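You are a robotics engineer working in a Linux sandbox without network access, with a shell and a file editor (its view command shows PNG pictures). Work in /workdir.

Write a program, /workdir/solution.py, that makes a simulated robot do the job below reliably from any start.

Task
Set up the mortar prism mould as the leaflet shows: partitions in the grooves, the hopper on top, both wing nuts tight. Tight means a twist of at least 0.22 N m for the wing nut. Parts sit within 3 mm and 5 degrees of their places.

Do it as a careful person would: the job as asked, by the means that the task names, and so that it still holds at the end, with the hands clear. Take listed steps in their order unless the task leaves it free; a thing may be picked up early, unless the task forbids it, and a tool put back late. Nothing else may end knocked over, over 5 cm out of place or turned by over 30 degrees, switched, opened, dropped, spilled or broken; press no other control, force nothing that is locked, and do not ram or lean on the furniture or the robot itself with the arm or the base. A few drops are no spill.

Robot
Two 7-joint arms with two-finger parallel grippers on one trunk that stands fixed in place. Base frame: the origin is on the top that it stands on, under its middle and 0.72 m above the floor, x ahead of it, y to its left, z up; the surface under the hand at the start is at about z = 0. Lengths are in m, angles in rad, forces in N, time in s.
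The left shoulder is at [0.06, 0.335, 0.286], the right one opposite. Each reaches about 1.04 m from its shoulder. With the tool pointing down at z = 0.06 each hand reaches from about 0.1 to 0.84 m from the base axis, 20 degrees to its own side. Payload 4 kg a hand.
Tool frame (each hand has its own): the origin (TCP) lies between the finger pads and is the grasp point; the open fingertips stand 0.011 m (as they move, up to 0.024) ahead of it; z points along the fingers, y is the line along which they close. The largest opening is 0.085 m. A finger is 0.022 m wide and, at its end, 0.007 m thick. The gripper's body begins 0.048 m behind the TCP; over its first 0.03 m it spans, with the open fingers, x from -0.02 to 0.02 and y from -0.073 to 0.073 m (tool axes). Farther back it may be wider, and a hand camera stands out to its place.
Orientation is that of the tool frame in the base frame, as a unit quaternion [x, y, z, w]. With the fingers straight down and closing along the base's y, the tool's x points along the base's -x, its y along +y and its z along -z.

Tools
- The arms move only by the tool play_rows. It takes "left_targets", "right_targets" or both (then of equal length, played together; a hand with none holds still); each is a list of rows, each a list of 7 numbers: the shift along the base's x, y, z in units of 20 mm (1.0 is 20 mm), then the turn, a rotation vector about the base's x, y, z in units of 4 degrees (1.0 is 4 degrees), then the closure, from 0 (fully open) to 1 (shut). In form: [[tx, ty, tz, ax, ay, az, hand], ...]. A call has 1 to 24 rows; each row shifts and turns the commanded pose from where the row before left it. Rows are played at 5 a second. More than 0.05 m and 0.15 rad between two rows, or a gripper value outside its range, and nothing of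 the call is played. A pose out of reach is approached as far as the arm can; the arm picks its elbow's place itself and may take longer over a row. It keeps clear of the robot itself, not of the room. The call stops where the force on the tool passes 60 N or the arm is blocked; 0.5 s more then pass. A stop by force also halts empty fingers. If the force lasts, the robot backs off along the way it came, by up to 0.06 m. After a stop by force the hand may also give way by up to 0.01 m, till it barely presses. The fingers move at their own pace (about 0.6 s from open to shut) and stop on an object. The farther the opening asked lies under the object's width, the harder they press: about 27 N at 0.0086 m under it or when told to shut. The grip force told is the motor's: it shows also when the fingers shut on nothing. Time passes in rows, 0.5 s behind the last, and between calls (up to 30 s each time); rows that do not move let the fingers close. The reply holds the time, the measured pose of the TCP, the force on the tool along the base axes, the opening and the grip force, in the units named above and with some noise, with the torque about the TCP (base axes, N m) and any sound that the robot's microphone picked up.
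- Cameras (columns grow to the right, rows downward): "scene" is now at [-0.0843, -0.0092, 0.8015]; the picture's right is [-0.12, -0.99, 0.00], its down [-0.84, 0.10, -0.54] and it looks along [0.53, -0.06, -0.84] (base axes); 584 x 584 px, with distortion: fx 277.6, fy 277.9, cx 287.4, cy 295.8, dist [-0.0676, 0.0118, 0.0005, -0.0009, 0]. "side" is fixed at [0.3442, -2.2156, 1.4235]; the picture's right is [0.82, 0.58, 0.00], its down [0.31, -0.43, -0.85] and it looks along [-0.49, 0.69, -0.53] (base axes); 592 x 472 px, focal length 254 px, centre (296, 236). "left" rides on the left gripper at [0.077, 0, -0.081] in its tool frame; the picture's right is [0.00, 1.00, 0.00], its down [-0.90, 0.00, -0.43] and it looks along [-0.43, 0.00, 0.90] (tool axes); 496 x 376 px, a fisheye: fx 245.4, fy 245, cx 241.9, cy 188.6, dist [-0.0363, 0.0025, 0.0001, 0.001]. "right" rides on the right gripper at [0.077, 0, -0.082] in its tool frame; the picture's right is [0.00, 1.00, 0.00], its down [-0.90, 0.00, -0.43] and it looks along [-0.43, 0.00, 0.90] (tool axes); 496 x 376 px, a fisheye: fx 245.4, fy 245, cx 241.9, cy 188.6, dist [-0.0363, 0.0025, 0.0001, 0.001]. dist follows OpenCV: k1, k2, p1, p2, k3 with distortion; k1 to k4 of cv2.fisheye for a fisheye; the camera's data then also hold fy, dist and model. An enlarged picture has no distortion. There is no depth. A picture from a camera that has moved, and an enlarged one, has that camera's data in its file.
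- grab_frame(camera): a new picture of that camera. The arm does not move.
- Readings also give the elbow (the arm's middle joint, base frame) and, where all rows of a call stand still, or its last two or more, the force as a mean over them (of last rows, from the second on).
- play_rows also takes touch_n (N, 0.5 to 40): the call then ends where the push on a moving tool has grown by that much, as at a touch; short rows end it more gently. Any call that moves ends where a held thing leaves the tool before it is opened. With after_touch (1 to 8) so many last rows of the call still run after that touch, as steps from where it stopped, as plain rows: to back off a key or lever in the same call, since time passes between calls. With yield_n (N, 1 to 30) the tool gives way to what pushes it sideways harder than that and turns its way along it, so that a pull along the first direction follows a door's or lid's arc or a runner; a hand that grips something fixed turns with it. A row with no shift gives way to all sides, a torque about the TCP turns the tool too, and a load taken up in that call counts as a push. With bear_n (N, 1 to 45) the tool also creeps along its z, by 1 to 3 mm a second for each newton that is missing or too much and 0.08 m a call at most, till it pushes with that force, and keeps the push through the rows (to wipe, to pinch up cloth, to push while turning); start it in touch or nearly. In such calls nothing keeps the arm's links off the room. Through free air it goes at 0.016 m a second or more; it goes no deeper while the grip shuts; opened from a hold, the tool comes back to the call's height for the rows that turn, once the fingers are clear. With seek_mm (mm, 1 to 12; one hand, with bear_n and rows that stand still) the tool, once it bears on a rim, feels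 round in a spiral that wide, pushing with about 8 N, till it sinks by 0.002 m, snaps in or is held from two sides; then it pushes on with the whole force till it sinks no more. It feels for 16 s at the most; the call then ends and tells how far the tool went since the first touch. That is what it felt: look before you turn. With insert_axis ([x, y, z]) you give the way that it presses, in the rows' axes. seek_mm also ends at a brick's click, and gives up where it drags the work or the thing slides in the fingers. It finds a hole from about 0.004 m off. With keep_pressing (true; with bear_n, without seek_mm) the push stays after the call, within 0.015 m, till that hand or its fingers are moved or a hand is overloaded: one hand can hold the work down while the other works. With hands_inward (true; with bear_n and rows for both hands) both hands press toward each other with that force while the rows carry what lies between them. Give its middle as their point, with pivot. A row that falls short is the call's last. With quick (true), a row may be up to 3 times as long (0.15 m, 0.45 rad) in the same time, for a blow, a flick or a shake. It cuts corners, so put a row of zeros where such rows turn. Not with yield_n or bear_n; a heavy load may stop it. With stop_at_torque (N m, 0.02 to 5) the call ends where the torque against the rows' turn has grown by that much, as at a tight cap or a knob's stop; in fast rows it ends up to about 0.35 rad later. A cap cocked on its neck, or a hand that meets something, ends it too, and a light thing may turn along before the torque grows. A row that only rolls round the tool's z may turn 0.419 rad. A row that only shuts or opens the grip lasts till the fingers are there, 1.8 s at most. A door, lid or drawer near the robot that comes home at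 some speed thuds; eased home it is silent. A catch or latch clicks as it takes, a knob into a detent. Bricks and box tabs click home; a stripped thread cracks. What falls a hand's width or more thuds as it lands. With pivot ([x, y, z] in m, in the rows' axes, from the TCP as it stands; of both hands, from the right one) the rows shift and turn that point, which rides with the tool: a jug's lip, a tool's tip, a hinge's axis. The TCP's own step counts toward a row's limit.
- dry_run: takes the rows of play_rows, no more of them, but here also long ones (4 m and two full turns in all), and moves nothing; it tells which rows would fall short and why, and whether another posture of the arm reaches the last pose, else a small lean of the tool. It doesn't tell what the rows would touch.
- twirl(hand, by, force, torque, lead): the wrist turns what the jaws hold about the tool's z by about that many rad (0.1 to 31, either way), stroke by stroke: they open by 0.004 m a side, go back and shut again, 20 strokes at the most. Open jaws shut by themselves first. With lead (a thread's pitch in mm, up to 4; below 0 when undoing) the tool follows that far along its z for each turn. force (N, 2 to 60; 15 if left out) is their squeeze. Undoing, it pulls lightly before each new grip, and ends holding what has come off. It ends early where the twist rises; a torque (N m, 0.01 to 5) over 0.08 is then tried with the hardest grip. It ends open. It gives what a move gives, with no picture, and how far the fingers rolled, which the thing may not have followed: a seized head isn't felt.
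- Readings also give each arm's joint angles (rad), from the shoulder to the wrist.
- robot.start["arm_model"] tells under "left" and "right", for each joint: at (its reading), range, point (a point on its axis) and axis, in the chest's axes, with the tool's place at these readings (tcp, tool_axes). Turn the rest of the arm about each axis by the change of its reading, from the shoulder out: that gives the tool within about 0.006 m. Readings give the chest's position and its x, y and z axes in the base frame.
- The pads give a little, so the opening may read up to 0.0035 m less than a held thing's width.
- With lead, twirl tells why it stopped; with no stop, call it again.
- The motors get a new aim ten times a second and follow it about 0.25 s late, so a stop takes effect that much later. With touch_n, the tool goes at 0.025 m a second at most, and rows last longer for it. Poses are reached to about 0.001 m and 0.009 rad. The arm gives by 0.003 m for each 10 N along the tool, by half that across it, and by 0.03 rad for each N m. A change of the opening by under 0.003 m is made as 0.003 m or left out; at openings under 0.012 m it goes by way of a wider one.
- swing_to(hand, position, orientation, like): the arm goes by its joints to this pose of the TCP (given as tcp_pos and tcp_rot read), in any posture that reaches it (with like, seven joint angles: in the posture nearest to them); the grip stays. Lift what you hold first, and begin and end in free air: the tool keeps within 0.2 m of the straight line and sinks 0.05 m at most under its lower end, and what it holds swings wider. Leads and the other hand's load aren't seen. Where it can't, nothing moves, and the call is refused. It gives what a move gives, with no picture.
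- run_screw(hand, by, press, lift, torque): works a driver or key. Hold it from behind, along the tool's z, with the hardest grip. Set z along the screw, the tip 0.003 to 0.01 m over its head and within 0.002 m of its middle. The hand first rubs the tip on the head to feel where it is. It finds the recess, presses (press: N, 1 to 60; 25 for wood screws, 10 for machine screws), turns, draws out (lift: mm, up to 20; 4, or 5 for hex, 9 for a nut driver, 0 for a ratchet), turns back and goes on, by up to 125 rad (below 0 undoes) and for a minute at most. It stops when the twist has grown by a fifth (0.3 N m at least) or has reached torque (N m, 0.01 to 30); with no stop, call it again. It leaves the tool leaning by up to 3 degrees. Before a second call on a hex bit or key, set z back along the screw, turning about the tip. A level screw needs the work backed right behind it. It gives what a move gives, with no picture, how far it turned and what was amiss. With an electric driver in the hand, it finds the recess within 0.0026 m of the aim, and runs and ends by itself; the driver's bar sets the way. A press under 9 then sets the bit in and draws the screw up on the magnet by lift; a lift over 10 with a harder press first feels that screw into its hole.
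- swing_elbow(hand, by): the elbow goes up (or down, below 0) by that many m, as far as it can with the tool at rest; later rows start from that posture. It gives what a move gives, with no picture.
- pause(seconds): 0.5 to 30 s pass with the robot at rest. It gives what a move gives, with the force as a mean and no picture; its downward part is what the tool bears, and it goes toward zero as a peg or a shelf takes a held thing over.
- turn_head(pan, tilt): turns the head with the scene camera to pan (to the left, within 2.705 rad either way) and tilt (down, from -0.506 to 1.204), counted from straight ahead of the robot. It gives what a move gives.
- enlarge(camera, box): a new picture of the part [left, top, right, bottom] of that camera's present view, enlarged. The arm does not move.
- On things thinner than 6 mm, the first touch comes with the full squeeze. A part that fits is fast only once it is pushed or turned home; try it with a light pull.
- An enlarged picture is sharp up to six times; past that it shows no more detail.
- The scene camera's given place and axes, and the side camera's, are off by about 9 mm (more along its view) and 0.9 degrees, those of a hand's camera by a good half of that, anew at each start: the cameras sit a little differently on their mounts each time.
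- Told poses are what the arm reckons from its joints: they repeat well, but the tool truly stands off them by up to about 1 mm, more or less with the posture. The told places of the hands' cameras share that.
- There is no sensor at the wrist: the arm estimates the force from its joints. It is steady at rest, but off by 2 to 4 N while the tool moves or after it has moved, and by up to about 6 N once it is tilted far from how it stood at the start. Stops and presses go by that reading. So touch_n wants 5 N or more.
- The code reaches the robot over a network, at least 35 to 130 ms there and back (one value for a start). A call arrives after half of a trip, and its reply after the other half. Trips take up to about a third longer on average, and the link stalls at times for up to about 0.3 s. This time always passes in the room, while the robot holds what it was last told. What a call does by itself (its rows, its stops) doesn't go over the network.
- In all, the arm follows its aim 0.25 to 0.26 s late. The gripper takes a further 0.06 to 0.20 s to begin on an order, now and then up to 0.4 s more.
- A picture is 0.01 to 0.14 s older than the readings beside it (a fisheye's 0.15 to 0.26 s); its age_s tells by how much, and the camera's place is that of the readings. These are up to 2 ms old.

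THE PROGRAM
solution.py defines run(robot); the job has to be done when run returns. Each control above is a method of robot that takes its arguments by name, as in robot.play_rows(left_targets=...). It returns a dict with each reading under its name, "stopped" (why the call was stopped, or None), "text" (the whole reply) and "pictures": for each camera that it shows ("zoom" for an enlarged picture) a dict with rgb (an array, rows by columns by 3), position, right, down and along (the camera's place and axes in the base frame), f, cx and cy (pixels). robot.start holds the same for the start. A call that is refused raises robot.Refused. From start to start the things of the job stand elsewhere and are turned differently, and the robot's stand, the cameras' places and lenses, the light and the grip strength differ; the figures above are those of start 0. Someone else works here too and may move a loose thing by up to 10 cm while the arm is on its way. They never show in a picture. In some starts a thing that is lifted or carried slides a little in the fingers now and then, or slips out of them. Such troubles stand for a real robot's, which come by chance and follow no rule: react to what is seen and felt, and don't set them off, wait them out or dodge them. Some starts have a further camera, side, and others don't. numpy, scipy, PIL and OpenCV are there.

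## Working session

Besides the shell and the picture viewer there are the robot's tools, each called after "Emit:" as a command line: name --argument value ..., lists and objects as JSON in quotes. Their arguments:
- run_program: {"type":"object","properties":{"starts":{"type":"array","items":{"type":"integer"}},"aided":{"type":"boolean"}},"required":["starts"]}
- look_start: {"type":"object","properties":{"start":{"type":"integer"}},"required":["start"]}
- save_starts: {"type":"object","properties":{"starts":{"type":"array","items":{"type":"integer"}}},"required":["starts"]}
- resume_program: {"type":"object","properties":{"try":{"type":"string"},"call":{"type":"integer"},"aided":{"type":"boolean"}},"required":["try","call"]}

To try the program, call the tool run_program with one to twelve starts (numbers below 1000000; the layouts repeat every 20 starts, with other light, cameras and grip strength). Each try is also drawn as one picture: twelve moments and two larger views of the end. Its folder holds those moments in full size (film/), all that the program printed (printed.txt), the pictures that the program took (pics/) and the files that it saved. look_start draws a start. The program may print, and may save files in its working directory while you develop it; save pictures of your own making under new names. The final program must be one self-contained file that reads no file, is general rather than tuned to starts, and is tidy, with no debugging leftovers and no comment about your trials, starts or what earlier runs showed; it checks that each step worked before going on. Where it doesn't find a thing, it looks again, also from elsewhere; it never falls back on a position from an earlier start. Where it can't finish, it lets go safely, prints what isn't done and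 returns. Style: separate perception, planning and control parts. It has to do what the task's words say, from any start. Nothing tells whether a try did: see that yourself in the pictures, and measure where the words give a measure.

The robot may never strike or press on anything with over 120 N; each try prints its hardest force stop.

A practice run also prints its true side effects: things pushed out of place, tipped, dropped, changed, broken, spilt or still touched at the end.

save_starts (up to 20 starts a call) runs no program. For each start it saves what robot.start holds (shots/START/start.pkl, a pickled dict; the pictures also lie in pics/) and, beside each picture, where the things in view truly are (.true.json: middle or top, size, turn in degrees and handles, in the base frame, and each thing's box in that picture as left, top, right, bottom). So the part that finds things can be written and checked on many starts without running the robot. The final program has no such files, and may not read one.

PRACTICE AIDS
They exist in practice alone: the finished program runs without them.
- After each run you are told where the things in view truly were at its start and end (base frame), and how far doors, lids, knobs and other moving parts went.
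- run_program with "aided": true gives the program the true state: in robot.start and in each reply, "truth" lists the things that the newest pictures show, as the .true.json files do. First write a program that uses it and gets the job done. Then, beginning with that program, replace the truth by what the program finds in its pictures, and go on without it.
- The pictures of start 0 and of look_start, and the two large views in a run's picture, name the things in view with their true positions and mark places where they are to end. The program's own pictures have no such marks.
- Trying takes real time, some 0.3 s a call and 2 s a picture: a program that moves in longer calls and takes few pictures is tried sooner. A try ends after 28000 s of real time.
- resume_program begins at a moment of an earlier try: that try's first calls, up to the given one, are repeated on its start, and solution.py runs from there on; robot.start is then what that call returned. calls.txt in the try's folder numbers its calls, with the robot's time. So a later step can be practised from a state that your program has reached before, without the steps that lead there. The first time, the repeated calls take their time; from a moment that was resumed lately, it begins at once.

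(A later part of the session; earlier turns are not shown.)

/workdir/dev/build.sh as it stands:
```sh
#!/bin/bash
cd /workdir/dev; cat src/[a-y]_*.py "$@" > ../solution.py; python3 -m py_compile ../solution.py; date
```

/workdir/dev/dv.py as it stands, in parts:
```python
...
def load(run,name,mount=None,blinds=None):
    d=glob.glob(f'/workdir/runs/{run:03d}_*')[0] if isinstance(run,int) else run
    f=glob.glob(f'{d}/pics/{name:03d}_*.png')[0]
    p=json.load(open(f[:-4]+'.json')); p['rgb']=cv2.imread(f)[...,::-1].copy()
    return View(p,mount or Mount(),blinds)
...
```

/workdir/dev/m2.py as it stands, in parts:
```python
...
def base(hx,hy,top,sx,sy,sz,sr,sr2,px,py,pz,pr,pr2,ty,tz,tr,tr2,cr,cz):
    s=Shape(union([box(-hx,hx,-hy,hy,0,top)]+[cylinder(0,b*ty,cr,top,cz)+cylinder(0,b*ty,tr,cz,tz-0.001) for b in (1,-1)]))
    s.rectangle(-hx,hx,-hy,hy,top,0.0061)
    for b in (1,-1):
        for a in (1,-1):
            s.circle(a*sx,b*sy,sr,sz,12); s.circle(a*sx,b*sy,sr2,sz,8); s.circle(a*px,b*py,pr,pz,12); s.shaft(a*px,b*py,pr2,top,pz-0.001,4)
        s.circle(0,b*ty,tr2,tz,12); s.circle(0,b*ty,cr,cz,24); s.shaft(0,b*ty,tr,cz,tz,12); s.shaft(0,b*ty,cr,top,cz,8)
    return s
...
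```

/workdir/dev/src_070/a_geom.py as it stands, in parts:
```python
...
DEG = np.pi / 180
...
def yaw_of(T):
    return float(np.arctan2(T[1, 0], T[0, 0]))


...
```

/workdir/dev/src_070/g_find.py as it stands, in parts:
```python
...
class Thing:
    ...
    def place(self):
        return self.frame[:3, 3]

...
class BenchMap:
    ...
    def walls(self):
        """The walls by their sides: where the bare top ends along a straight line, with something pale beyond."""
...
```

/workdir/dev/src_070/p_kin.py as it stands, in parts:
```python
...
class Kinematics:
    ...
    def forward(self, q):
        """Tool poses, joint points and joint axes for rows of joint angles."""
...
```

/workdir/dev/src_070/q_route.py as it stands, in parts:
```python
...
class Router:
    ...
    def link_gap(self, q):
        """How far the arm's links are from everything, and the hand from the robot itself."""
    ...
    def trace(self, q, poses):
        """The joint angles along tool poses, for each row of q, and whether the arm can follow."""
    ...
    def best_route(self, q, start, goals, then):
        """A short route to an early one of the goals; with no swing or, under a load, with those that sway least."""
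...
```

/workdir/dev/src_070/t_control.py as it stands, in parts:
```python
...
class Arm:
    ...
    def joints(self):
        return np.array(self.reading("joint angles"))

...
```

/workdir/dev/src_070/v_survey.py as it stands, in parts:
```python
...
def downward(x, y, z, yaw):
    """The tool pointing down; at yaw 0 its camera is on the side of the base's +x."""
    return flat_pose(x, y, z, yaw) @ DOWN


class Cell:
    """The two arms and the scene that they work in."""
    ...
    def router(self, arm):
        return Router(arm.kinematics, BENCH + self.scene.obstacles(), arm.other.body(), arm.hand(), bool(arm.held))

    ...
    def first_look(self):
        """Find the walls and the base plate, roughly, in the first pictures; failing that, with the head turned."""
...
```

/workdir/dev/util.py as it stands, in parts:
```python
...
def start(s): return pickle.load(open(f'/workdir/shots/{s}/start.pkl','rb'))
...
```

```bash
cd /workdir/runs/070_start413; python3 - <<'E'
import json,glob,numpy as np
calls=[l.split() for l in open('calls.txt')]
pics=sorted(glob.glob('pics/*.json'))
pics=[p for p in pics if not p.startswith('pics/000')]
k=0;line=''
last=0
for n,t,_,name in calls:
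    t=float(t); dt=t-last; last=t
    if name in('enlarge','grab_frame'):
        d=json.load(open(pics[k])); k+=1
        if int(n)<560: print(line,'|',n,int(t),pics[k-1][5:-5],np.round(d['position'],2))
        line=''
    else: line+=' %s%.1f'%({'play_rows':'','swing_to':'S','swing_elbow':'E'}.get(name,name),dt)
E
```

```text
 2.9 2.3 1.6 0.8 S6.3 2.4 0.8 | 8 17 010_right [ 0.28 -0.45  0.36]
 2.2 0.8 | 11 20 014_right [ 0.27 -0.29  0.36]
 1.7 0.7 | 14 22 017_right [ 0.27 -0.1   0.36]
 1.2 0.7 | 17 24 021_zoom [ 0.27 -0.11  0.27]
 2.4 1.3 0.8 | 21 29 025_zoom [ 0.34 -0.03  0.27]
 2.4 1.4 0.8 | 25 33 030_zoom [ 0.42 -0.1   0.27]
 1.5 0.8 | 28 36 033_right [ 0.41 -0.09  0.36]
 | 29 36 034_zoom [ 0.41 -0.09  0.36]
 2.3 1.5 | 32 40 038_right [ 0.41 -0.28  0.36]
 2.3 1.5 | 35 43 042_right [ 0.41 -0.47  0.36]
 4.4 2.4 0.7 0.8 | 40 52 048_left [0.27 0.27 0.36]
 2.0 0.7 | 43 55 051_left [0.26 0.11 0.36]
 S11.0 0.8 | 46 66 055_left [ 0.26 -0.09  0.36]
 1.2 0.8 | 49 68 058_zoom [ 0.26 -0.09  0.27]
 30.1 S14.3 0.7 0.8 | 54 114 065_zoom [ 0.33 -0.02  0.27]
 2.4 1.3 0.8 | 58 119 070_zoom [ 0.41 -0.09  0.27]
 1.7 0.7 | 61 121 073_left [ 0.41 -0.09  0.36]
 | 62 121 074_zoom [ 0.41 -0.09  0.36]
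 2.4 0.7 | 65 125 077_left [0.41 0.11 0.36]
 1.8 0.7 | 68 127 081_left [0.41 0.31 0.36]
 S5.5 19.3 2.5 2.6 1.3 1.5 | 75 160 089_zoom [0.49 0.06 0.13]
 1.4 0.7 | 78 162 093_zoom [0.49 0.1  0.13]
 1.7 0.8 2.8 1.1 1.0 1.5 1.0 3.2 2.1 0.8 0.9 | 90 179 106_zoom [ 0.45 -0.18  0.14]
 1.1 1.0 | 93 181 110_zoom [ 0.45 -0.18  0.11]
 0.9 2.0 1.2 1.1 1.0 0.7 | 100 188 117_zoom [ 0.45 -0.18  0.15]
 3.0 0.8 1.4 2.8 2.4 2.4 0.9 1.0 0.8 | 110 204 129_zoom [0.44 0.17 0.21]
 0.9 0.8 | 113 206 132_zoom [0.49 0.18 0.21]
 2.0 0.7 2.9 1.2 1.2 1.3 1.2 4.0 S2.8 S1.7 S3.3 S1.5 1.0 0.7 1.0 | 129 232 150_zoom [ 0.34 -0.01  0.23]
 1.1 1.0 | 132 234 153_zoom [ 0.34 -0.01  0.19]
 1.0 2.0 1.0 1.1 1.0 0.8 | 139 241 161_zoom [ 0.34 -0.01  0.23]
 2.3 3.7 2.2 1.8 S2.0 1.2 1.3 0.8 | 148 257 171_zoom [0.41 0.16 0.19]
 1.4 0.8 | 151 259 174_zoom [0.41 0.23 0.19]
 3.6 0.9 2.8 1.2 1.1 1.6 0.9 2.4 2.4 0.7 1.1 | 163 278 187_zoom [ 0.26 -0.17  0.22]
 | 164 278 188_zoom [ 0.26 -0.17  0.22]
 1.2 0.9 | 167 280 191_zoom [ 0.26 -0.17  0.19]
 | 168 280 192_zoom [ 0.26 -0.17  0.19]
 5.7 1.6 4.9 5.4 0.9 2.8 0.9 1.4 1.4 0.9 0.8 | 180 307 206_zoom [ 0.26 -0.17  0.2 ]
 2.2 2.4 2.2 1.4 0.8 | 186 316 212_zoom [0.41 0.12 0.19]
 1.4 0.7 | 189 318 216_zoom [0.41 0.18 0.19]
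 3.3 0.8 3.0 1.0 1.2 1.6 1.3 2.4 2.4 0.8 0.9 | 201 337 229_zoom [ 0.31 -0.17  0.22]
 | 202 337 230_zoom [ 0.31 -0.17  0.22]
 1.1 1.0 | 205 339 233_zoom [ 0.31 -0.17  0.19]
 | 206 339 234_zoom [ 0.31 -0.17  0.19]
 5.6 1.6 5.1 5.4 1.0 2.8 0.8 1.4 1.1 1.0 0.7 | 218 366 247_zoom [ 0.31 -0.17  0.2 ]
 1.9 2.1 S2.8 1.2 1.3 0.8 | 225 376 255_zoom [0.48 0.27 0.19]
 1.4 0.8 | 228 378 258_zoom [0.49 0.34 0.2 ]
 1.5 0.7 2.8 1.2 1.1 1.6 0.9 2.5 1.8 0.8 1.0 | 240 394 270_zoom [ 0.35 -0.17  0.22]
 | 241 394 271_zoom [ 0.35 -0.17  0.22]
 1.1 1.0 | 244 396 275_zoom [ 0.36 -0.17  0.19]
 | 245 396 276_zoom [ 0.36 -0.17  0.19]
 5.7 1.5 5.0 5.4 0.9 2.9 0.8 1.3 1.4 1.0 0.7 | 257 423 289_zoom [ 0.36 -0.17  0.2 ]
 1.8 2.4 2.2 1.5 0.7 | 263 431 295_zoom [0.45 0.25 0.17]
 1.3 0.8 | 266 434 298_zoom [0.45 0.31 0.17]
 3.7 0.8 2.8 1.4 1.2 1.5 1.0 2.4 1.4 0.8 0.9 | 278 452 311_zoom [ 0.41 -0.19  0.2 ]
 | 279 452 312_zoom [ 0.41 -0.19  0.2 ]
 1.4 1.0 | 282 454 315_zoom [ 0.41 -0.19  0.17]
 | 283 454 316_zoom [ 0.41 -0.19  0.17]
 5.7 1.6 4.9 5.4 0.9 2.8 0.8 1.4 1.3 1.0 0.7 | 295 481 329_zoom [ 0.41 -0.19  0.18]
 2.9 1.5 0.7 S5.7 1.2 2.2 0.7 | 303 496 338_zoom [ 0.5  -0.36  0.18]
 1.0 0.9 2.8 0.9 1.7 1.3 1.0 2.4 1.9 0.8 0.9 | 315 511 350_zoom [ 0.34 -0.01  0.25]
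 1.1 1.0 | 318 514 353_zoom [ 0.33 -0.02  0.22]
 1.0 3.5 1.3 1.2 1.0 0.8 | 325 522 361_zoom [ 0.33 -0.01  0.23]
 2.0 2.4 1.9 0.8 | 330 530 366_zoom [ 0.54 -0.25  0.18]
 1.4 0.8 2.8 1.1 1.0 1.3 1.0 1.4 0.7 1.0 | 341 542 377_zoom [ 0.41 -0.22  0.25]
 1.1 0.9 | 344 544 380_zoom [ 0.41 -0.22  0.22]
 0.8 3.2 0.9 1.2 0.9 0.9 | 351 552 388_zoom [ 0.41 -0.22  0.24]
 1.2 1.7 0.8 | 355 556 392_zoom [ 0.55 -0.13  0.18]
 1.2 0.9 2.8 1.2 1.2 1.3 1.0 1.8 1.3 0.8 1.0 | 367 570 404_zoom [0.38 0.1  0.26]
 1.1 0.9 | 370 573 407_zoom [0.38 0.1  0.22]
 0.8 3.0 0.9 1.2 0.9 0.8 | 377 580 415_zoom [0.37 0.11 0.24]
 2.0 2.2 0.8 | 381 585 419_zoom [ 0.54 -0.05  0.18]
 1.6 0.8 2.9 0.9 1.2 1.3 1.0 2.2 2.0 0.9 | 392 600 430_zoom [ 0.37 -0.41  0.12]
 2.2 1.3 1.0 1.2 0.9 2.6 0.8 1.1 S5.1 S1.9 S2.9 1.2 0.8 | 406 623 445_zoom [ 0.36 -0.33  0.17]
 1.3 0.7 2.9 1.0 1.1 1.4 1.0 3.3 S3.2 0.8 2.1 1.5 0.8 0.9 | 421 645 461_zoom [0.38 0.09 0.25]
 1.2 1.0 | 424 647 464_zoom [0.39 0.09 0.22]
 1.1 1.2 5.3 0.7 1.2 1.1 1.0 0.9 | 433 660 473_zoom [ 0.31 -0.04  0.26]
 3.6 1.8 0.8 S6.7 1.0 3.1 1.7 0.7 | 442 679 483_zoom [ 0.48 -0.05  0.19]
 3.3 1.2 0.7 | 446 685 487_right [ 0.33 -0.47  0.32]
 1.7 0.8 | 449 687 490_right [ 0.32 -0.28  0.32]
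 2.4 1.5 | 452 691 493_right [ 0.33 -0.09  0.32]
 | 453 691 494_zoom [ 0.33 -0.09  0.32]
 2.5 2.3 2.0 0.8 | 458 699 499_right [ 0.48 -0.09  0.32]
 | 459 699 500_zoom [ 0.48 -0.09  0.32]
 1.8 0.8 | 462 702 503_right [ 0.48 -0.28  0.32]
 2.4 1.5 | 465 706 506_right [ 0.48 -0.47  0.32]
 2.5 2.4 2.0 0.7 | 470 713 512_left [0.32 0.31 0.32]
 1.8 0.9 | 473 716 515_left [0.33 0.13 0.32]
 9.3 1.3 0.8 | 477 728 519_left [ 0.38 -0.05  0.32]
 | 478 728 520_zoom [ 0.38 -0.05  0.32]
 3.9 2.4 1.1 0.8 | 483 736 525_left [ 0.53 -0.09  0.32]
 | 484 736 526_zoom [ 0.53 -0.09  0.32]
 4.3 0.8 | 487 741 529_left [0.53 0.11 0.32]
 2.0 0.7 | 490 744 532_left [0.48 0.31 0.32]
 8.7 2.5 0.7 1.0 | 495 757 538_zoom [ 0.55 -0.05  0.19]
 1.9 1.5 0.8 | 499 761 542_zoom [ 0.48 -0.02  0.17]
 2.0 0.8 2.8 1.0 1.1 1.4 1.0 2.4 1.4 1.0 | 510 776 553_zoom [ 0.52 -0.38  0.12]
 2.2 1.3 1.0 1.1 1.0 1.2 2.3 0.7 | 519 787 562_zoom [ 0.48 -0.3   0.17]
 1.0 0.8 2.8 0.9 1.2 1.5 1.0 2.4 0.8 0.8 0.9 | 531 801 575_zoom [ 0.33 -0.14  0.25]
 1.3 1.0 | 534 803 578_zoom [ 0.33 -0.14  0.22]
 1.0 1.3 6.6 0.7 1.4 1.1 1.0 0.8 | 543 817 587_zoom [ 0.33 -0.3   0.27]
 2.9 1.5 0.7 1.0 S8.6 0.7 0.8 | 551 834 595_zoom [0.35 0.11 0.26]
```

```bash
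cd /workdir/dev; export OMP_NUM_THREADS=1; ./build.sh >/dev/null; cp final_070.py ../solution.py; head -30 vw.py; cat t2.py | head -40; sed -n 1,200p /workdir/runs/070_start413/printed.txt; python3 - <<'E'
import pickle
for s in (413,):
    d=pickle.load(open(f'/workdir/shots/{s}/start.pkl','rb'))
    for k,v in d.items():
        if k not in('pictures','arm_model','text'): print(k,v)
E
```

```text
from dv import *
import sys
def vload(run,n):
    f=glob.glob(f'/workdir/runs/{run}/v{n:03d}_*.pkl')[0]; d=pickle.load(open(f,'rb')); d['views']=[unslim(v) for v in d.get('views') or [d['view']]]; d['view']=d['views'][0]; return d
def fat_thing(a,b,*c): k=(BASE,*PARTS)[a]; return Thing(k,k.rests[b],*c) if b>=0 else askew(k,*c[:2])
def kind_of(name): return [k for k in PARTS if k.name==name][0]
def state(run,n=None):
    fs=sorted(glob.glob(f'/workdir/runs/{run}/state*.pkl')); f=[f for f in fs if n is None or int(f[-8:-4])<=n][-1]
    d=pickle.load(open(f,'rb')); sc=Scene()
    sc.room=Solids(**d['room']); sc.base=fat_thing(*d['base']); sc.things=[fat_thing(*t) for t in d['things']]; sc.spots,sc.elbow_room=d['spots']
    for s,(seat,t) in zip(sc.slots,d['slots']): s.seat,s.thing=seat,t and fat_thing(*t)
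    return sc,d
def out(ims,name='a'):
    h=max(i.shape[0] for i in ims); cv2.imwrite(f'/workdir/pics/{name}.png',np.hstack([np.pad(i,((0,h-i.shape[0]),(0,0),(0,0))) for i in ims])[...,::-1])
from dv import *
import sys
class FakeLink:
    def __init__(s,st):
        s.readings=st; s.robot=type('R',(),{'start':st})
def start_views(s):
    st=start(s); L=FakeLink(st); arms=[Arm(L,h) for h in ('left','right')]
    sp=Spheres()
    for a in arms:
        c,r,t=link_spheres(a.kinematics,a.joints[None]); x,y,z=a.kinematics.shoulder
        sp+=Spheres(c[0],r)+Spheres(lattice([x],[y],np.linspace(0,z,8)),.055)
    vs=[View(st['pictures'][a.side],a.mount,gripper_solids(a.opening).at(a.pose),sp+gripper_spheres(.085).at(b.pose)) for a,b in (arms,arms[::-1])]
    vs.append(View(st['pictures']['scene'],Mount(),None,sp+gripper_spheres(.085).at(arms[0].pose)+gripper_spheres(.085).at(arms[1].pose)))
    return vs
def mapimg(m,solids,things=()):
    im=np.zeros(m.bare.shape+(3,),np.uint8); im[m.seen]=80; im[m.bare]=(200,160,110); im[m.pale]=230
    def px(p): return np.round((p[...,[1,0]]-m.cells[0,0,[1,0]])/m.STEP).astype(np.int32)
    for c in solids.corners(): cv2.polylines(im,[cv2.convexHull(px(c))],True,(255,0,0),1)
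    for t in things:
        for c in t.solids.corners(): cv2.polylines(im,[cv2.convexHull(px(c))],True,(0,255,255),1)
    return im[::-1,::-1].copy()
if __name__=='__main__':
    ims=[]
    for s in map(int,sys.argv[1:]):
        vs=start_views(s); t=time.time(); m=BenchMap(vs); w=m.walls(); l=m.leaflets(w); t1=time.time()-t; t=time.time()
        b=max((x[0] for v in vs for x in find_by_colour(v,BASE)),key=lambda x:x.score)
        print(s,'%.2f %.2f'%(t1,time.time()-t),'base',b.place[:2].round(3),round(wrap(yaw_of(b.frame),np.pi)/DEG,1),round(b.score,2),'walls',[(round(yaw_of(T)/DEG,1),round(T[:3,3]@T[:3,0]-.5,3)) for T in w.poses],'leaf',[(T[:2,3].round(3),round(yaw_of(T)/DEG),round(2*h[1],2)) for T,h in list(zip(l.poses,l.halves))[1::2]],[x['centre'][:2] for x in truth(s) if x['name']=='leaflet'])
        im=cv2.resize(mapimg(m,w+l,[b]),None,fx=.66,fy=.66,interpolation=cv2.INTER_AREA); cv2.putText(im,str(s),(5,20),0,0.7,(0,255,255),2); ims.append(im)
    save('a.png',grid(ims,4))
Setback: the left arm was stopped: stopped in row 9 (left hand): the arm was blocked (upper arm on something outside); the commanded pose is now the measured one.
Setback: the wing nut is not where it was seen.
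The mould is set up and both wing nuts are tight.
stopped None
time_s 0.0
left_tcp_pos [0.5039, 0.2037, 0.2927]
left_tcp_rot [0.0, 1.0, 0.0, 0.0]
left_ft_force [0.0, 0.0, 0.0]
left_moment [0.0, 0.0, 0.0]
left_opening 0.0852
left_grasp_force 0.1
left_joint angles [-0.166, 0.468, -0.698, 1.414, 0.3, 1.368, 2.604]
left_elbow [0.2419, 0.3669, 0.6629]
right_tcp_pos [0.4811, -0.2532, 0.3375]
right_tcp_rot [0.001, 1.0, 0.0, 0.001]
right_ft_force [0.0, 0.0, 0.0]
right_moment [0.0, 0.0, 0.0]
right_opening 0.0852
right_grasp_force 0.0
right_joint angles [-0.529, 0.504, -1.168, 1.403, 0.461, 1.529, 2.531]
right_elbow [0.2262, -0.4381, 0.6571]
chest position [0.0001, -0.0001, 0.2858]
chest axes [[1.0, -0.0002, 0.0], [0.0002, 1.0, 0.0], [0.0, 0.0, 1.0]]
head pan, tilt [-0.101, 1.136]
```

View /workdir/runs/070_start413/pics/000_scene.png

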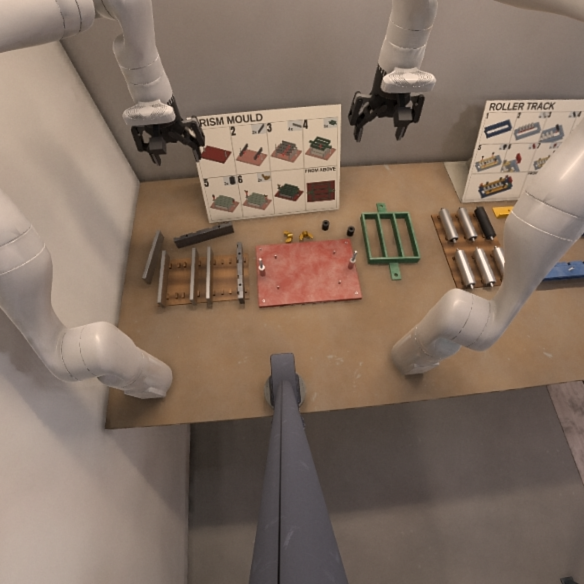

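```bash
cd /workdir/dev; export OMP_NUM_THREADS=1; cat dv.py | head -20; cat > t30.py <<'E'
from dv import *
import sys
class R:
    class Refused(Exception): pass
    def __init__(s,st): s.start=st
def first(s):
    st=pickle.load(open(f'/workdir/shots/{s}/start.pkl','rb')); c=Cell(R(st)); c.first_look(); return c
def wallstr(c): return {k:(round(yaw_of(w.poses[0])/DEG,1),round(w.poses[0][:3,3]@w.poses[0][:3,0]-.5,3)) for k,w in c.scene.walls.items()}
if __name__=='__main__':
    for s in map(int,sys.argv[1:]):
        c=first(s); print(s,c.scene.base.place.round(3),round(c.scene.base.score,2),wallstr(c))
E
python3 t30.py 413 13 414 14 415 15; ls /workdir/shots | tr '\n' ' '
```

```text
import glob,pickle,json,time
exec(''.join(open(f).read() for f in sorted(glob.glob('/workdir/dev/src/[a-y]_*.py'))))
from util import start,truth,save,grid
np.set_printoptions(precision=4,suppress=True,linewidth=170)
def ortho(v,T,x0,x1,y0,y1,z=0,res=0.0005,gridstep=None):
    xs=np.arange(x0,x1,res); ys=np.arange(y1,y0,-res)
    P=np.stack(np.broadcast_arrays(xs[None,:],ys[:,None],z),-1)
    im=sample(v.rgb,v.project(apply(T,P))).copy()
    if gridstep:
        for x in np.arange(np.ceil(x0/gridstep),x1/gridstep)*gridstep:
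            for y in np.arange(np.ceil(y0/gridstep),y1/gridstep)*gridstep:
                cv2.circle(im,(round((x-x0)/res),round((y1-y)/res)),1 if abs(x)>1e-6 and abs(y)>1e-6 else 2,(0,255,255),-1)
    return im
def draw(v,items,k=1,others=None):
    im=cv2.resize(v.rgb,None,fx=k,fy=k,interpolation=cv2.INTER_CUBIC)
    for sh,T in items:
        p=apply(T,sh.edges(apply(inverse(T),v.eye))[:,:3])
        s=v.sees(p,sh.solids.grown(-0.3*MM).at(T)+(others or Solids()))
        for u in (v.project(p[s])+0.5)*k-0.5: cv2.circle(im,tuple(np.round(u*16).astype(int)),8,(0,255,255),-1,cv2.LINE_AA,4)
    return im
413 [ 0.343 -0.106 -0.   ] 0.91 {0: (0.2, np.float64(0.759)), 90: (87.2, np.float64(0.465))}
13 [ 0.328 -0.08   0.   ] 0.92 {0: (0.5, np.float64(0.747)), 90: (90.0, np.float64(0.459))}
414 [0.319 0.014 0.   ] 0.93 {0: (0.5, np.float64(0.756)), 90: (90.8, np.float64(0.528))}
14 [0.315 0.01  0.   ] 0.95 {0: (-1.2, np.float64(0.747)), 90: (89.5, np.float64(0.558))}
415 [ 0.33  -0.087  0.   ] 0.93 {0: (0.2, np.float64(0.732)), 90: (90.3, np.float64(0.438))}
15 [ 0.324 -0.097  0.   ] 0.95 {0: (0.2, np.float64(0.753)), 90: (88.8, np.float64(0.456))}
0 1 10 102 106 11 12 13 14 15 16 17 18 19 2 20 200 201 202 203 204 205 206 207 208 209 210 211 212 213 214 215 216 217 218 219 220 221 222 223 224 225 226 227 228 229 230 231 232 233 234 235 236 237 238 239 240 241 242 243 244 245 246 247 248 249 250 251 252 253 254 255 256 257 258 259 260 261 262 263 264 265 266 267 268 269 270 271 272 273 274 275 276 277 3 31 4 40 413 414 415 5 6 7 8 9 
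```

```bash
cd /workdir/dev; export OMP_NUM_THREADS=1; python3 - <<'E'
from t30 import *
c=first(413); arm=c.left; x,y,_=c.scene.base.place
r=c.router(arm)
goals=[downward(x+dx,y+0.4-dy,0.28,t*DEG) for dy in (0,.04,.08) for dx in (0,.05) for t in (0,-15,15,-30,30)]
rt=r.best_route(arm.joints,arm.pose,goals,())
print(len(rt.before),len(rt.swings),len(rt.after),r.link_gap(arm.joints[None]))
tr,ok=r.trace(arm.joints[None],rt.before)
for T,q,g in zip(rt.before,tr[0],r.link_gap(tr[0])):
    print(T[:3,3],round(yaw_of(T)/DEG),q.round(2),arm.kinematics.forward(q[None])[1][0,3],round(g,3))
for T,q in rt.swings: print('S',T[:3,3],q.round(2))
E
grep -h "elbow off" ../runs/068_start3*/log.txt | wc -l; grep -h "leant\|blocked" ../runs/06[4-8]_*/log.txt | cut -c1-200 | head
```

```text
23 0 0 [0.0044]
[0.4969 0.2076 0.2921] -173 [-0.17  0.44 -0.67  1.44  0.28  1.35  2.5 ] [0.2332 0.3656 0.6678] 0.007
[0.4899 0.2116 0.2916] -166 [-0.16  0.42 -0.65  1.47  0.25  1.34  2.39] [0.224  0.3638 0.672 ] 0.009
[0.4829 0.2155 0.291 ] -158 [-0.16  0.39 -0.62  1.5   0.23  1.32  2.29] [0.215  0.3619 0.6759] 0.011
[0.4758 0.2195 0.2905] -151 [-0.16  0.37 -0.6   1.53  0.21  1.31  2.18] [0.206  0.3599 0.6795] 0.014
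[0.4688 0.2234 0.2899] -144 [-0.16  0.35 -0.57  1.55  0.19  1.3   2.08] [0.1972 0.358  0.6828] 0.016
[0.4618 0.2274 0.2894] -137 [-0.15  0.32 -0.55  1.58  0.17  1.29  1.97] [0.1884 0.356  0.6858] 0.018
[0.4548 0.2313 0.2888] -130 [-0.15  0.3  -0.52  1.61  0.16  1.28  1.87] [0.1798 0.3542 0.6886] 0.021
[0.4478 0.2352 0.2883] -123 [-0.15  0.28 -0.5   1.63  0.14  1.27  1.76] [0.1713 0.3524 0.6911] 0.023
[0.4408 0.2392 0.2877] -115 [-0.14  0.26 -0.48  1.66  0.12  1.26  1.66] [0.163  0.3506 0.6934] 0.025
[0.4338 0.2431 0.2872] -108 [-0.14  0.24 -0.45  1.68  0.11  1.25  1.55] [0.1547 0.349  0.6955] 0.027
[0.4267 0.2471 0.2866] -101 [-0.13  0.22 -0.43  1.7   0.1   1.24  1.44] [0.1465 0.3475 0.6973] 0.029
[0.4197 0.251  0.2861] -94 [-0.13  0.2  -0.41  1.73  0.08  1.23  1.34] [0.1385 0.3461 0.699 ] 0.031
[0.4127 0.255  0.2855] -87 [-0.13  0.18 -0.39  1.75  0.07  1.23  1.23] [0.1305 0.3448 0.7005] 0.032
[0.4057 0.2589 0.285 ] -80 [-0.13  0.16 -0.38  1.77  0.06  1.22  1.12] [0.1226 0.3436 0.7018] 0.034
[0.3987 0.2628 0.2844] -72 [-0.12  0.14 -0.36  1.8   0.05  1.22  1.01] [0.1147 0.3425 0.7029] 0.035
[0.3917 0.2668 0.2839] -65 [-0.12  0.12 -0.34  1.82  0.04  1.21  0.9 ] [0.107  0.3414 0.7039] 0.037
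[0.3847 0.2707 0.2833] -58 [-0.12  0.1  -0.33  1.84  0.03  1.21  0.8 ] [0.0992 0.3405 0.7047] 0.038
[0.3776 0.2747 0.2828] -51 [-0.12  0.08 -0.32  1.86  0.03  1.2   0.69] [0.0916 0.3395 0.7054] 0.039
[0.3706 0.2786 0.2822] -44 [-0.13  0.06 -0.3   1.88  0.02  1.2   0.58] [0.0839 0.3386 0.7059] 0.041
[0.3636 0.2825 0.2817] -37 [-0.13  0.04 -0.29  1.9   0.01  1.2   0.47] [0.0763 0.3377 0.7063] 0.042
[0.3566 0.2865 0.2811] -29 [-0.14  0.03 -0.28  1.92  0.01  1.19  0.36] [0.0687 0.3367 0.7065] 0.043
[0.3496 0.2904 0.2806] -22 [-0.14  0.01 -0.27  1.94  0.    1.19  0.25] [0.0611 0.3356 0.7066] 0.045
[0.3426 0.2944 0.28  ] -15 [-0.15 -0.01 -0.27  1.96 -0.    1.19  0.15] [0.0535 0.3345 0.7066] 0.046
21
 534 p90 817s   ! play_rows the right wrist leant on something, up to 49 N stopped in row 2 (right hand): the force on the tool passed its limit at 60 N (the readings are from after the stop); the com
 536 p91 818s   ! play_rows the right wrist leant on something, up to 28 N
 537 p91 820s   ! play_rows the right wrist leant on something, up to 33 N stopped in row 2 (right hand): the arm was blocked; the commanded pose is now the measured one
 537 p91 820s SETBACK Setback('the right arm was stopped: stopped in row 2 (right hand): the arm was blocked; the commanded pose is now the measured one')
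```

```bash
cd /workdir; cmp solution.py dev/final_070.py && cat > solution.py <<'E'
def run(robot):
    print(robot.start["text"][:1500])
E
```

```text
(no output)
```

Emit:
resume_program --try "070_start413" --call 3

```text
start 413: the program ran to its end; ended at 7 s after 0 calls; force stops 0; side effects: none; picture: runs/072_start413/film.png
truly, at the start (base frame, m): partition plate middle [0.338, 0.318, 0.025], turned 0.0 degrees; partition plate middle [0.418, 0.357, 0.02], turned 171.0 degrees; partition plate middle [0.338, 0.23, 0.025], turned 0.0 degrees; partition plate middle [0.338, 0.186, 0.025], turned 0.0 degrees; grooved end plate middle [0.481, 0.206, 0.02], turned -166.0 degrees; grooved end plate middle [0.338, 0.098, 0.025], turned -90.0 degrees; filling hopper middle [0.426, -0.358, 0.014], turned -3.0 degrees; clamp sleeve middle [0.487, -0.169, 0.013], turned 112.0 degrees; clamp sleeve middle [0.458, -0.243, 0.013], turned 45.0 degrees; wing nut middle [0.459, -0.049, 0.009], turned -174.0 degrees; wing nut middle [0.457, -0.103, 0.009], turned -84.0 degrees; leaflet middle [0.642, -0.01, 0.133], turned -88.0 degrees; steel roller middle [0.451, -0.555, 0.021], turned -90.0 degrees
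truly, at the end (base frame, m): partition plate middle [0.338, 0.318, 0.025], turned 0.0 degrees; partition plate middle [0.418, 0.357, 0.02], turned 171.0 degrees; partition plate middle [0.338, 0.23, 0.025], turned 0.0 degrees; partition plate middle [0.338, 0.186, 0.025], turned 0.0 degrees; grooved end plate middle [0.481, 0.206, 0.02], turned -166.0 degrees; grooved end plate middle [0.338, 0.098, 0.025], turned -90.0 degrees; filling hopper middle [0.426, -0.358, 0.014], turned -3.0 degrees; clamp sleeve middle [0.487, -0.169, 0.013], turned 112.0 degrees; clamp sleeve middle [0.458, -0.243, 0.013], turned 45.0 degrees; wing nut middle [0.459, -0.049, 0.009], turned -174.0 degrees; wing nut middle [0.457, -0.103, 0.009], turned -84.0 degrees; leaflet middle [0.642, -0.01, 0.133], turned -88.0 degrees; steel roller middle [0.451, -0.555, 0.021], turned -90.0 degrees
time_s: 6.8
left_tcp_pos: [0.3427, 0.2939, 0.2805]
left_tcp_rot: [0.991, -0.132, -0.002, 0.003]
left_ft_force: [2.6, 1.1, -0.3]
left_moment: [-0.41, 0.45, 0.02]
left_opening: 0.0852
left_grasp_force: 0.1
left_joint angles: [-0.143, -0.007, -0.258, 1.957, -0.007, 1.196, 0.154]
left_elbow: [0.0547, 0.3349, 0.707]
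right_tcp_pos: [0.4811, -0.2532, 0.3375]
right_tcp_rot: [0.001, 1.0, 0.0, 0.001]
right_ft_force: [0.0, 0.0, 0.0]
right_moment: [-0.03, 0.0, 0.01]
right_opening: 0.0852
right_grasp_force: 0.0
right_joint angles: [-0.529, 0.504, -1.168, 1.403, 0.461, 1.529, 2.531]
right_elbow: [0.2262, -0.4381, 0.6571]
left joints allow a turn about the tool's z of: [2.793, -3.142]
chest position: [0.0001, -0.0001, 0.2858]
chest axes: [[1.0, 0.0, 0.0], [0.0, 1.0, 0.0], [0.0, 0.0, 1.0]]
head pan, tilt: [-0.101, 1.136]
```

```bash
cd /workdir; cat > solution.py <<'E'
def run(robot):
    print("\n".join(l for l in robot.start["text"].split("\n") if not l.startswith(("right", "chest", "head"))))
E
```

```text
(no output)
```

Emit:
resume_program --try "070_start413" --call 220

```text
start 413: the program ran to its end; ended at 370 s after 0 calls; force stops 0; side effects: none; picture: runs/073_start413/film.png
truly, at the start (base frame, m): partition plate middle [0.338, 0.318, 0.025], turned 0.0 degrees; partition plate middle [0.418, 0.357, 0.02], turned 171.0 degrees; partition plate middle [0.338, 0.23, 0.025], turned 0.0 degrees; partition plate middle [0.338, 0.186, 0.025], turned 0.0 degrees; grooved end plate middle [0.481, 0.206, 0.02], turned -166.0 degrees; grooved end plate middle [0.338, 0.098, 0.025], turned -90.0 degrees; filling hopper middle [0.426, -0.358, 0.014], turned -3.0 degrees; clamp sleeve middle [0.487, -0.169, 0.013], turned 112.0 degrees; clamp sleeve middle [0.458, -0.243, 0.013], turned 45.0 degrees; wing nut middle [0.459, -0.049, 0.009], turned -174.0 degrees; wing nut middle [0.457, -0.103, 0.009], turned -84.0 degrees; leaflet middle [0.642, -0.01, 0.133], turned -88.0 degrees; steel roller middle [0.451, -0.555, 0.021], turned -90.0 degrees
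truly, at the end (base frame, m): partition plate middle [0.338, 0.318, 0.025], turned 0.0 degrees; partition plate middle [0.418, 0.357, 0.02], turned 171.0 degrees; partition plate middle [0.258, -0.094, 0.032], turned -90.0 degrees; partition plate middle [0.308, -0.093, 0.032], turned -90.0 degrees; grooved end plate middle [0.333, -0.005, 0.032], turned 90.0 degrees; grooved end plate middle [0.333, -0.179, 0.032], turned -90.0 degrees; filling hopper middle [0.426, -0.358, 0.014], turned -3.0 degrees; clamp sleeve middle [0.487, -0.169, 0.013], turned 112.0 degrees; clamp sleeve middle [0.458, -0.243, 0.013], turned 45.0 degrees; wing nut middle [0.459, -0.049, 0.009], turned -174.0 degrees; wing nut middle [0.457, -0.103, 0.009], turned -84.0 degrees; steel roller middle [0.295, -0.555, 0.021], turned -90.0 degrees; steel roller middle [0.295, -0.617, 0.021], turned -90.0 degrees; steel roller middle [0.451, -0.555, 0.021], turned -90.0 degrees; steel roller middle [0.451, -0.617, 0.021], turned -90.0 degrees; steel roller middle [0.295, -0.679, 0.021], turned -90.0 degrees
time_s: 370.0
left_tcp_pos: [0.3077, -0.0919, 0.2001]
left_tcp_rot: [-0.705, 0.709, -0.002, -0.004]
left_ft_force: [0.6, 0.4, 0.0]
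left_moment: [-0.33, 0.06, 0.23]
left_opening: 0.0264
left_grasp_force: 0.1
left_joint angles: [0.564, 0.651, -0.798, 1.506, 0.482, 1.183, 0.136]
left_elbow: [0.2757, 0.2019, 0.623]
left joints allow a turn about the tool's z of: [3.491, -4.538]
hardest press of base, trunk or arm so far: 148 N
stops so far: 1
```

```bash
cd /workdir; ls; ls dev; cat dev/final.sh; wc -l dev/final_070.py; cat solution.py | head -20
```

```text
__pycache__
dev
pics
runs
shots
solution.py
start0
L.sh
both.sh
build.sh
cal0.pkl
cal1.pkl
cyc.py
cycle.py
dimfit.py
drops.py
dv.py
ed.py
final.sh
final_070.py
hooks.py
ik1.py
inject.py
kin.py
layouts.py
lg.sh
lim.py
m1.py
m2.py
m3.py
m4.py
p1.py
p10.py
p11.py
p12.py
p13.py
p14.py
p15.py
p16.py
p17.py
p2.py
p3.py
p4.py
p5.py
p6.py
p7.py
p8.py
p9.py
plib.py
probe0.py
probe2.py
probe3.py
probe_elbow.py
probe_lib.py
show.py
src
src_061
src_062
src_066
src_068
src_070
stress1.py
stress2.py
strict.py
t1.py
t10.py
t11.py
t12.py
t13.py
t14.py
t15.py
t16.py
t18.py
t19.py
t2.py
t20.py
t21.py
t22.py
t23.py
t24.py
t25.py
t3.py
t30.py
t4.py
t5.py
t6.py
t7.py
t8.py
t9.py
top.py
util.py
vw.py
wrapl.py
#!/bin/bash
cd /workdir/dev; cat src/[a-y]_*.py | grep -vE '^\s*(say|truth|predicted)\(' > ../solution.py; python3 -m py_compile ../solution.py; grep -nE 'say\(|truth|predicted|six\(' ../solution.py; wc -l ../solution.py; date
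3380 dev/final_070.py
def run(robot):
    print("\n".join(l for l in robot.start["text"].split("\n") if not l.startswith(("right", "chest", "head"))))
```

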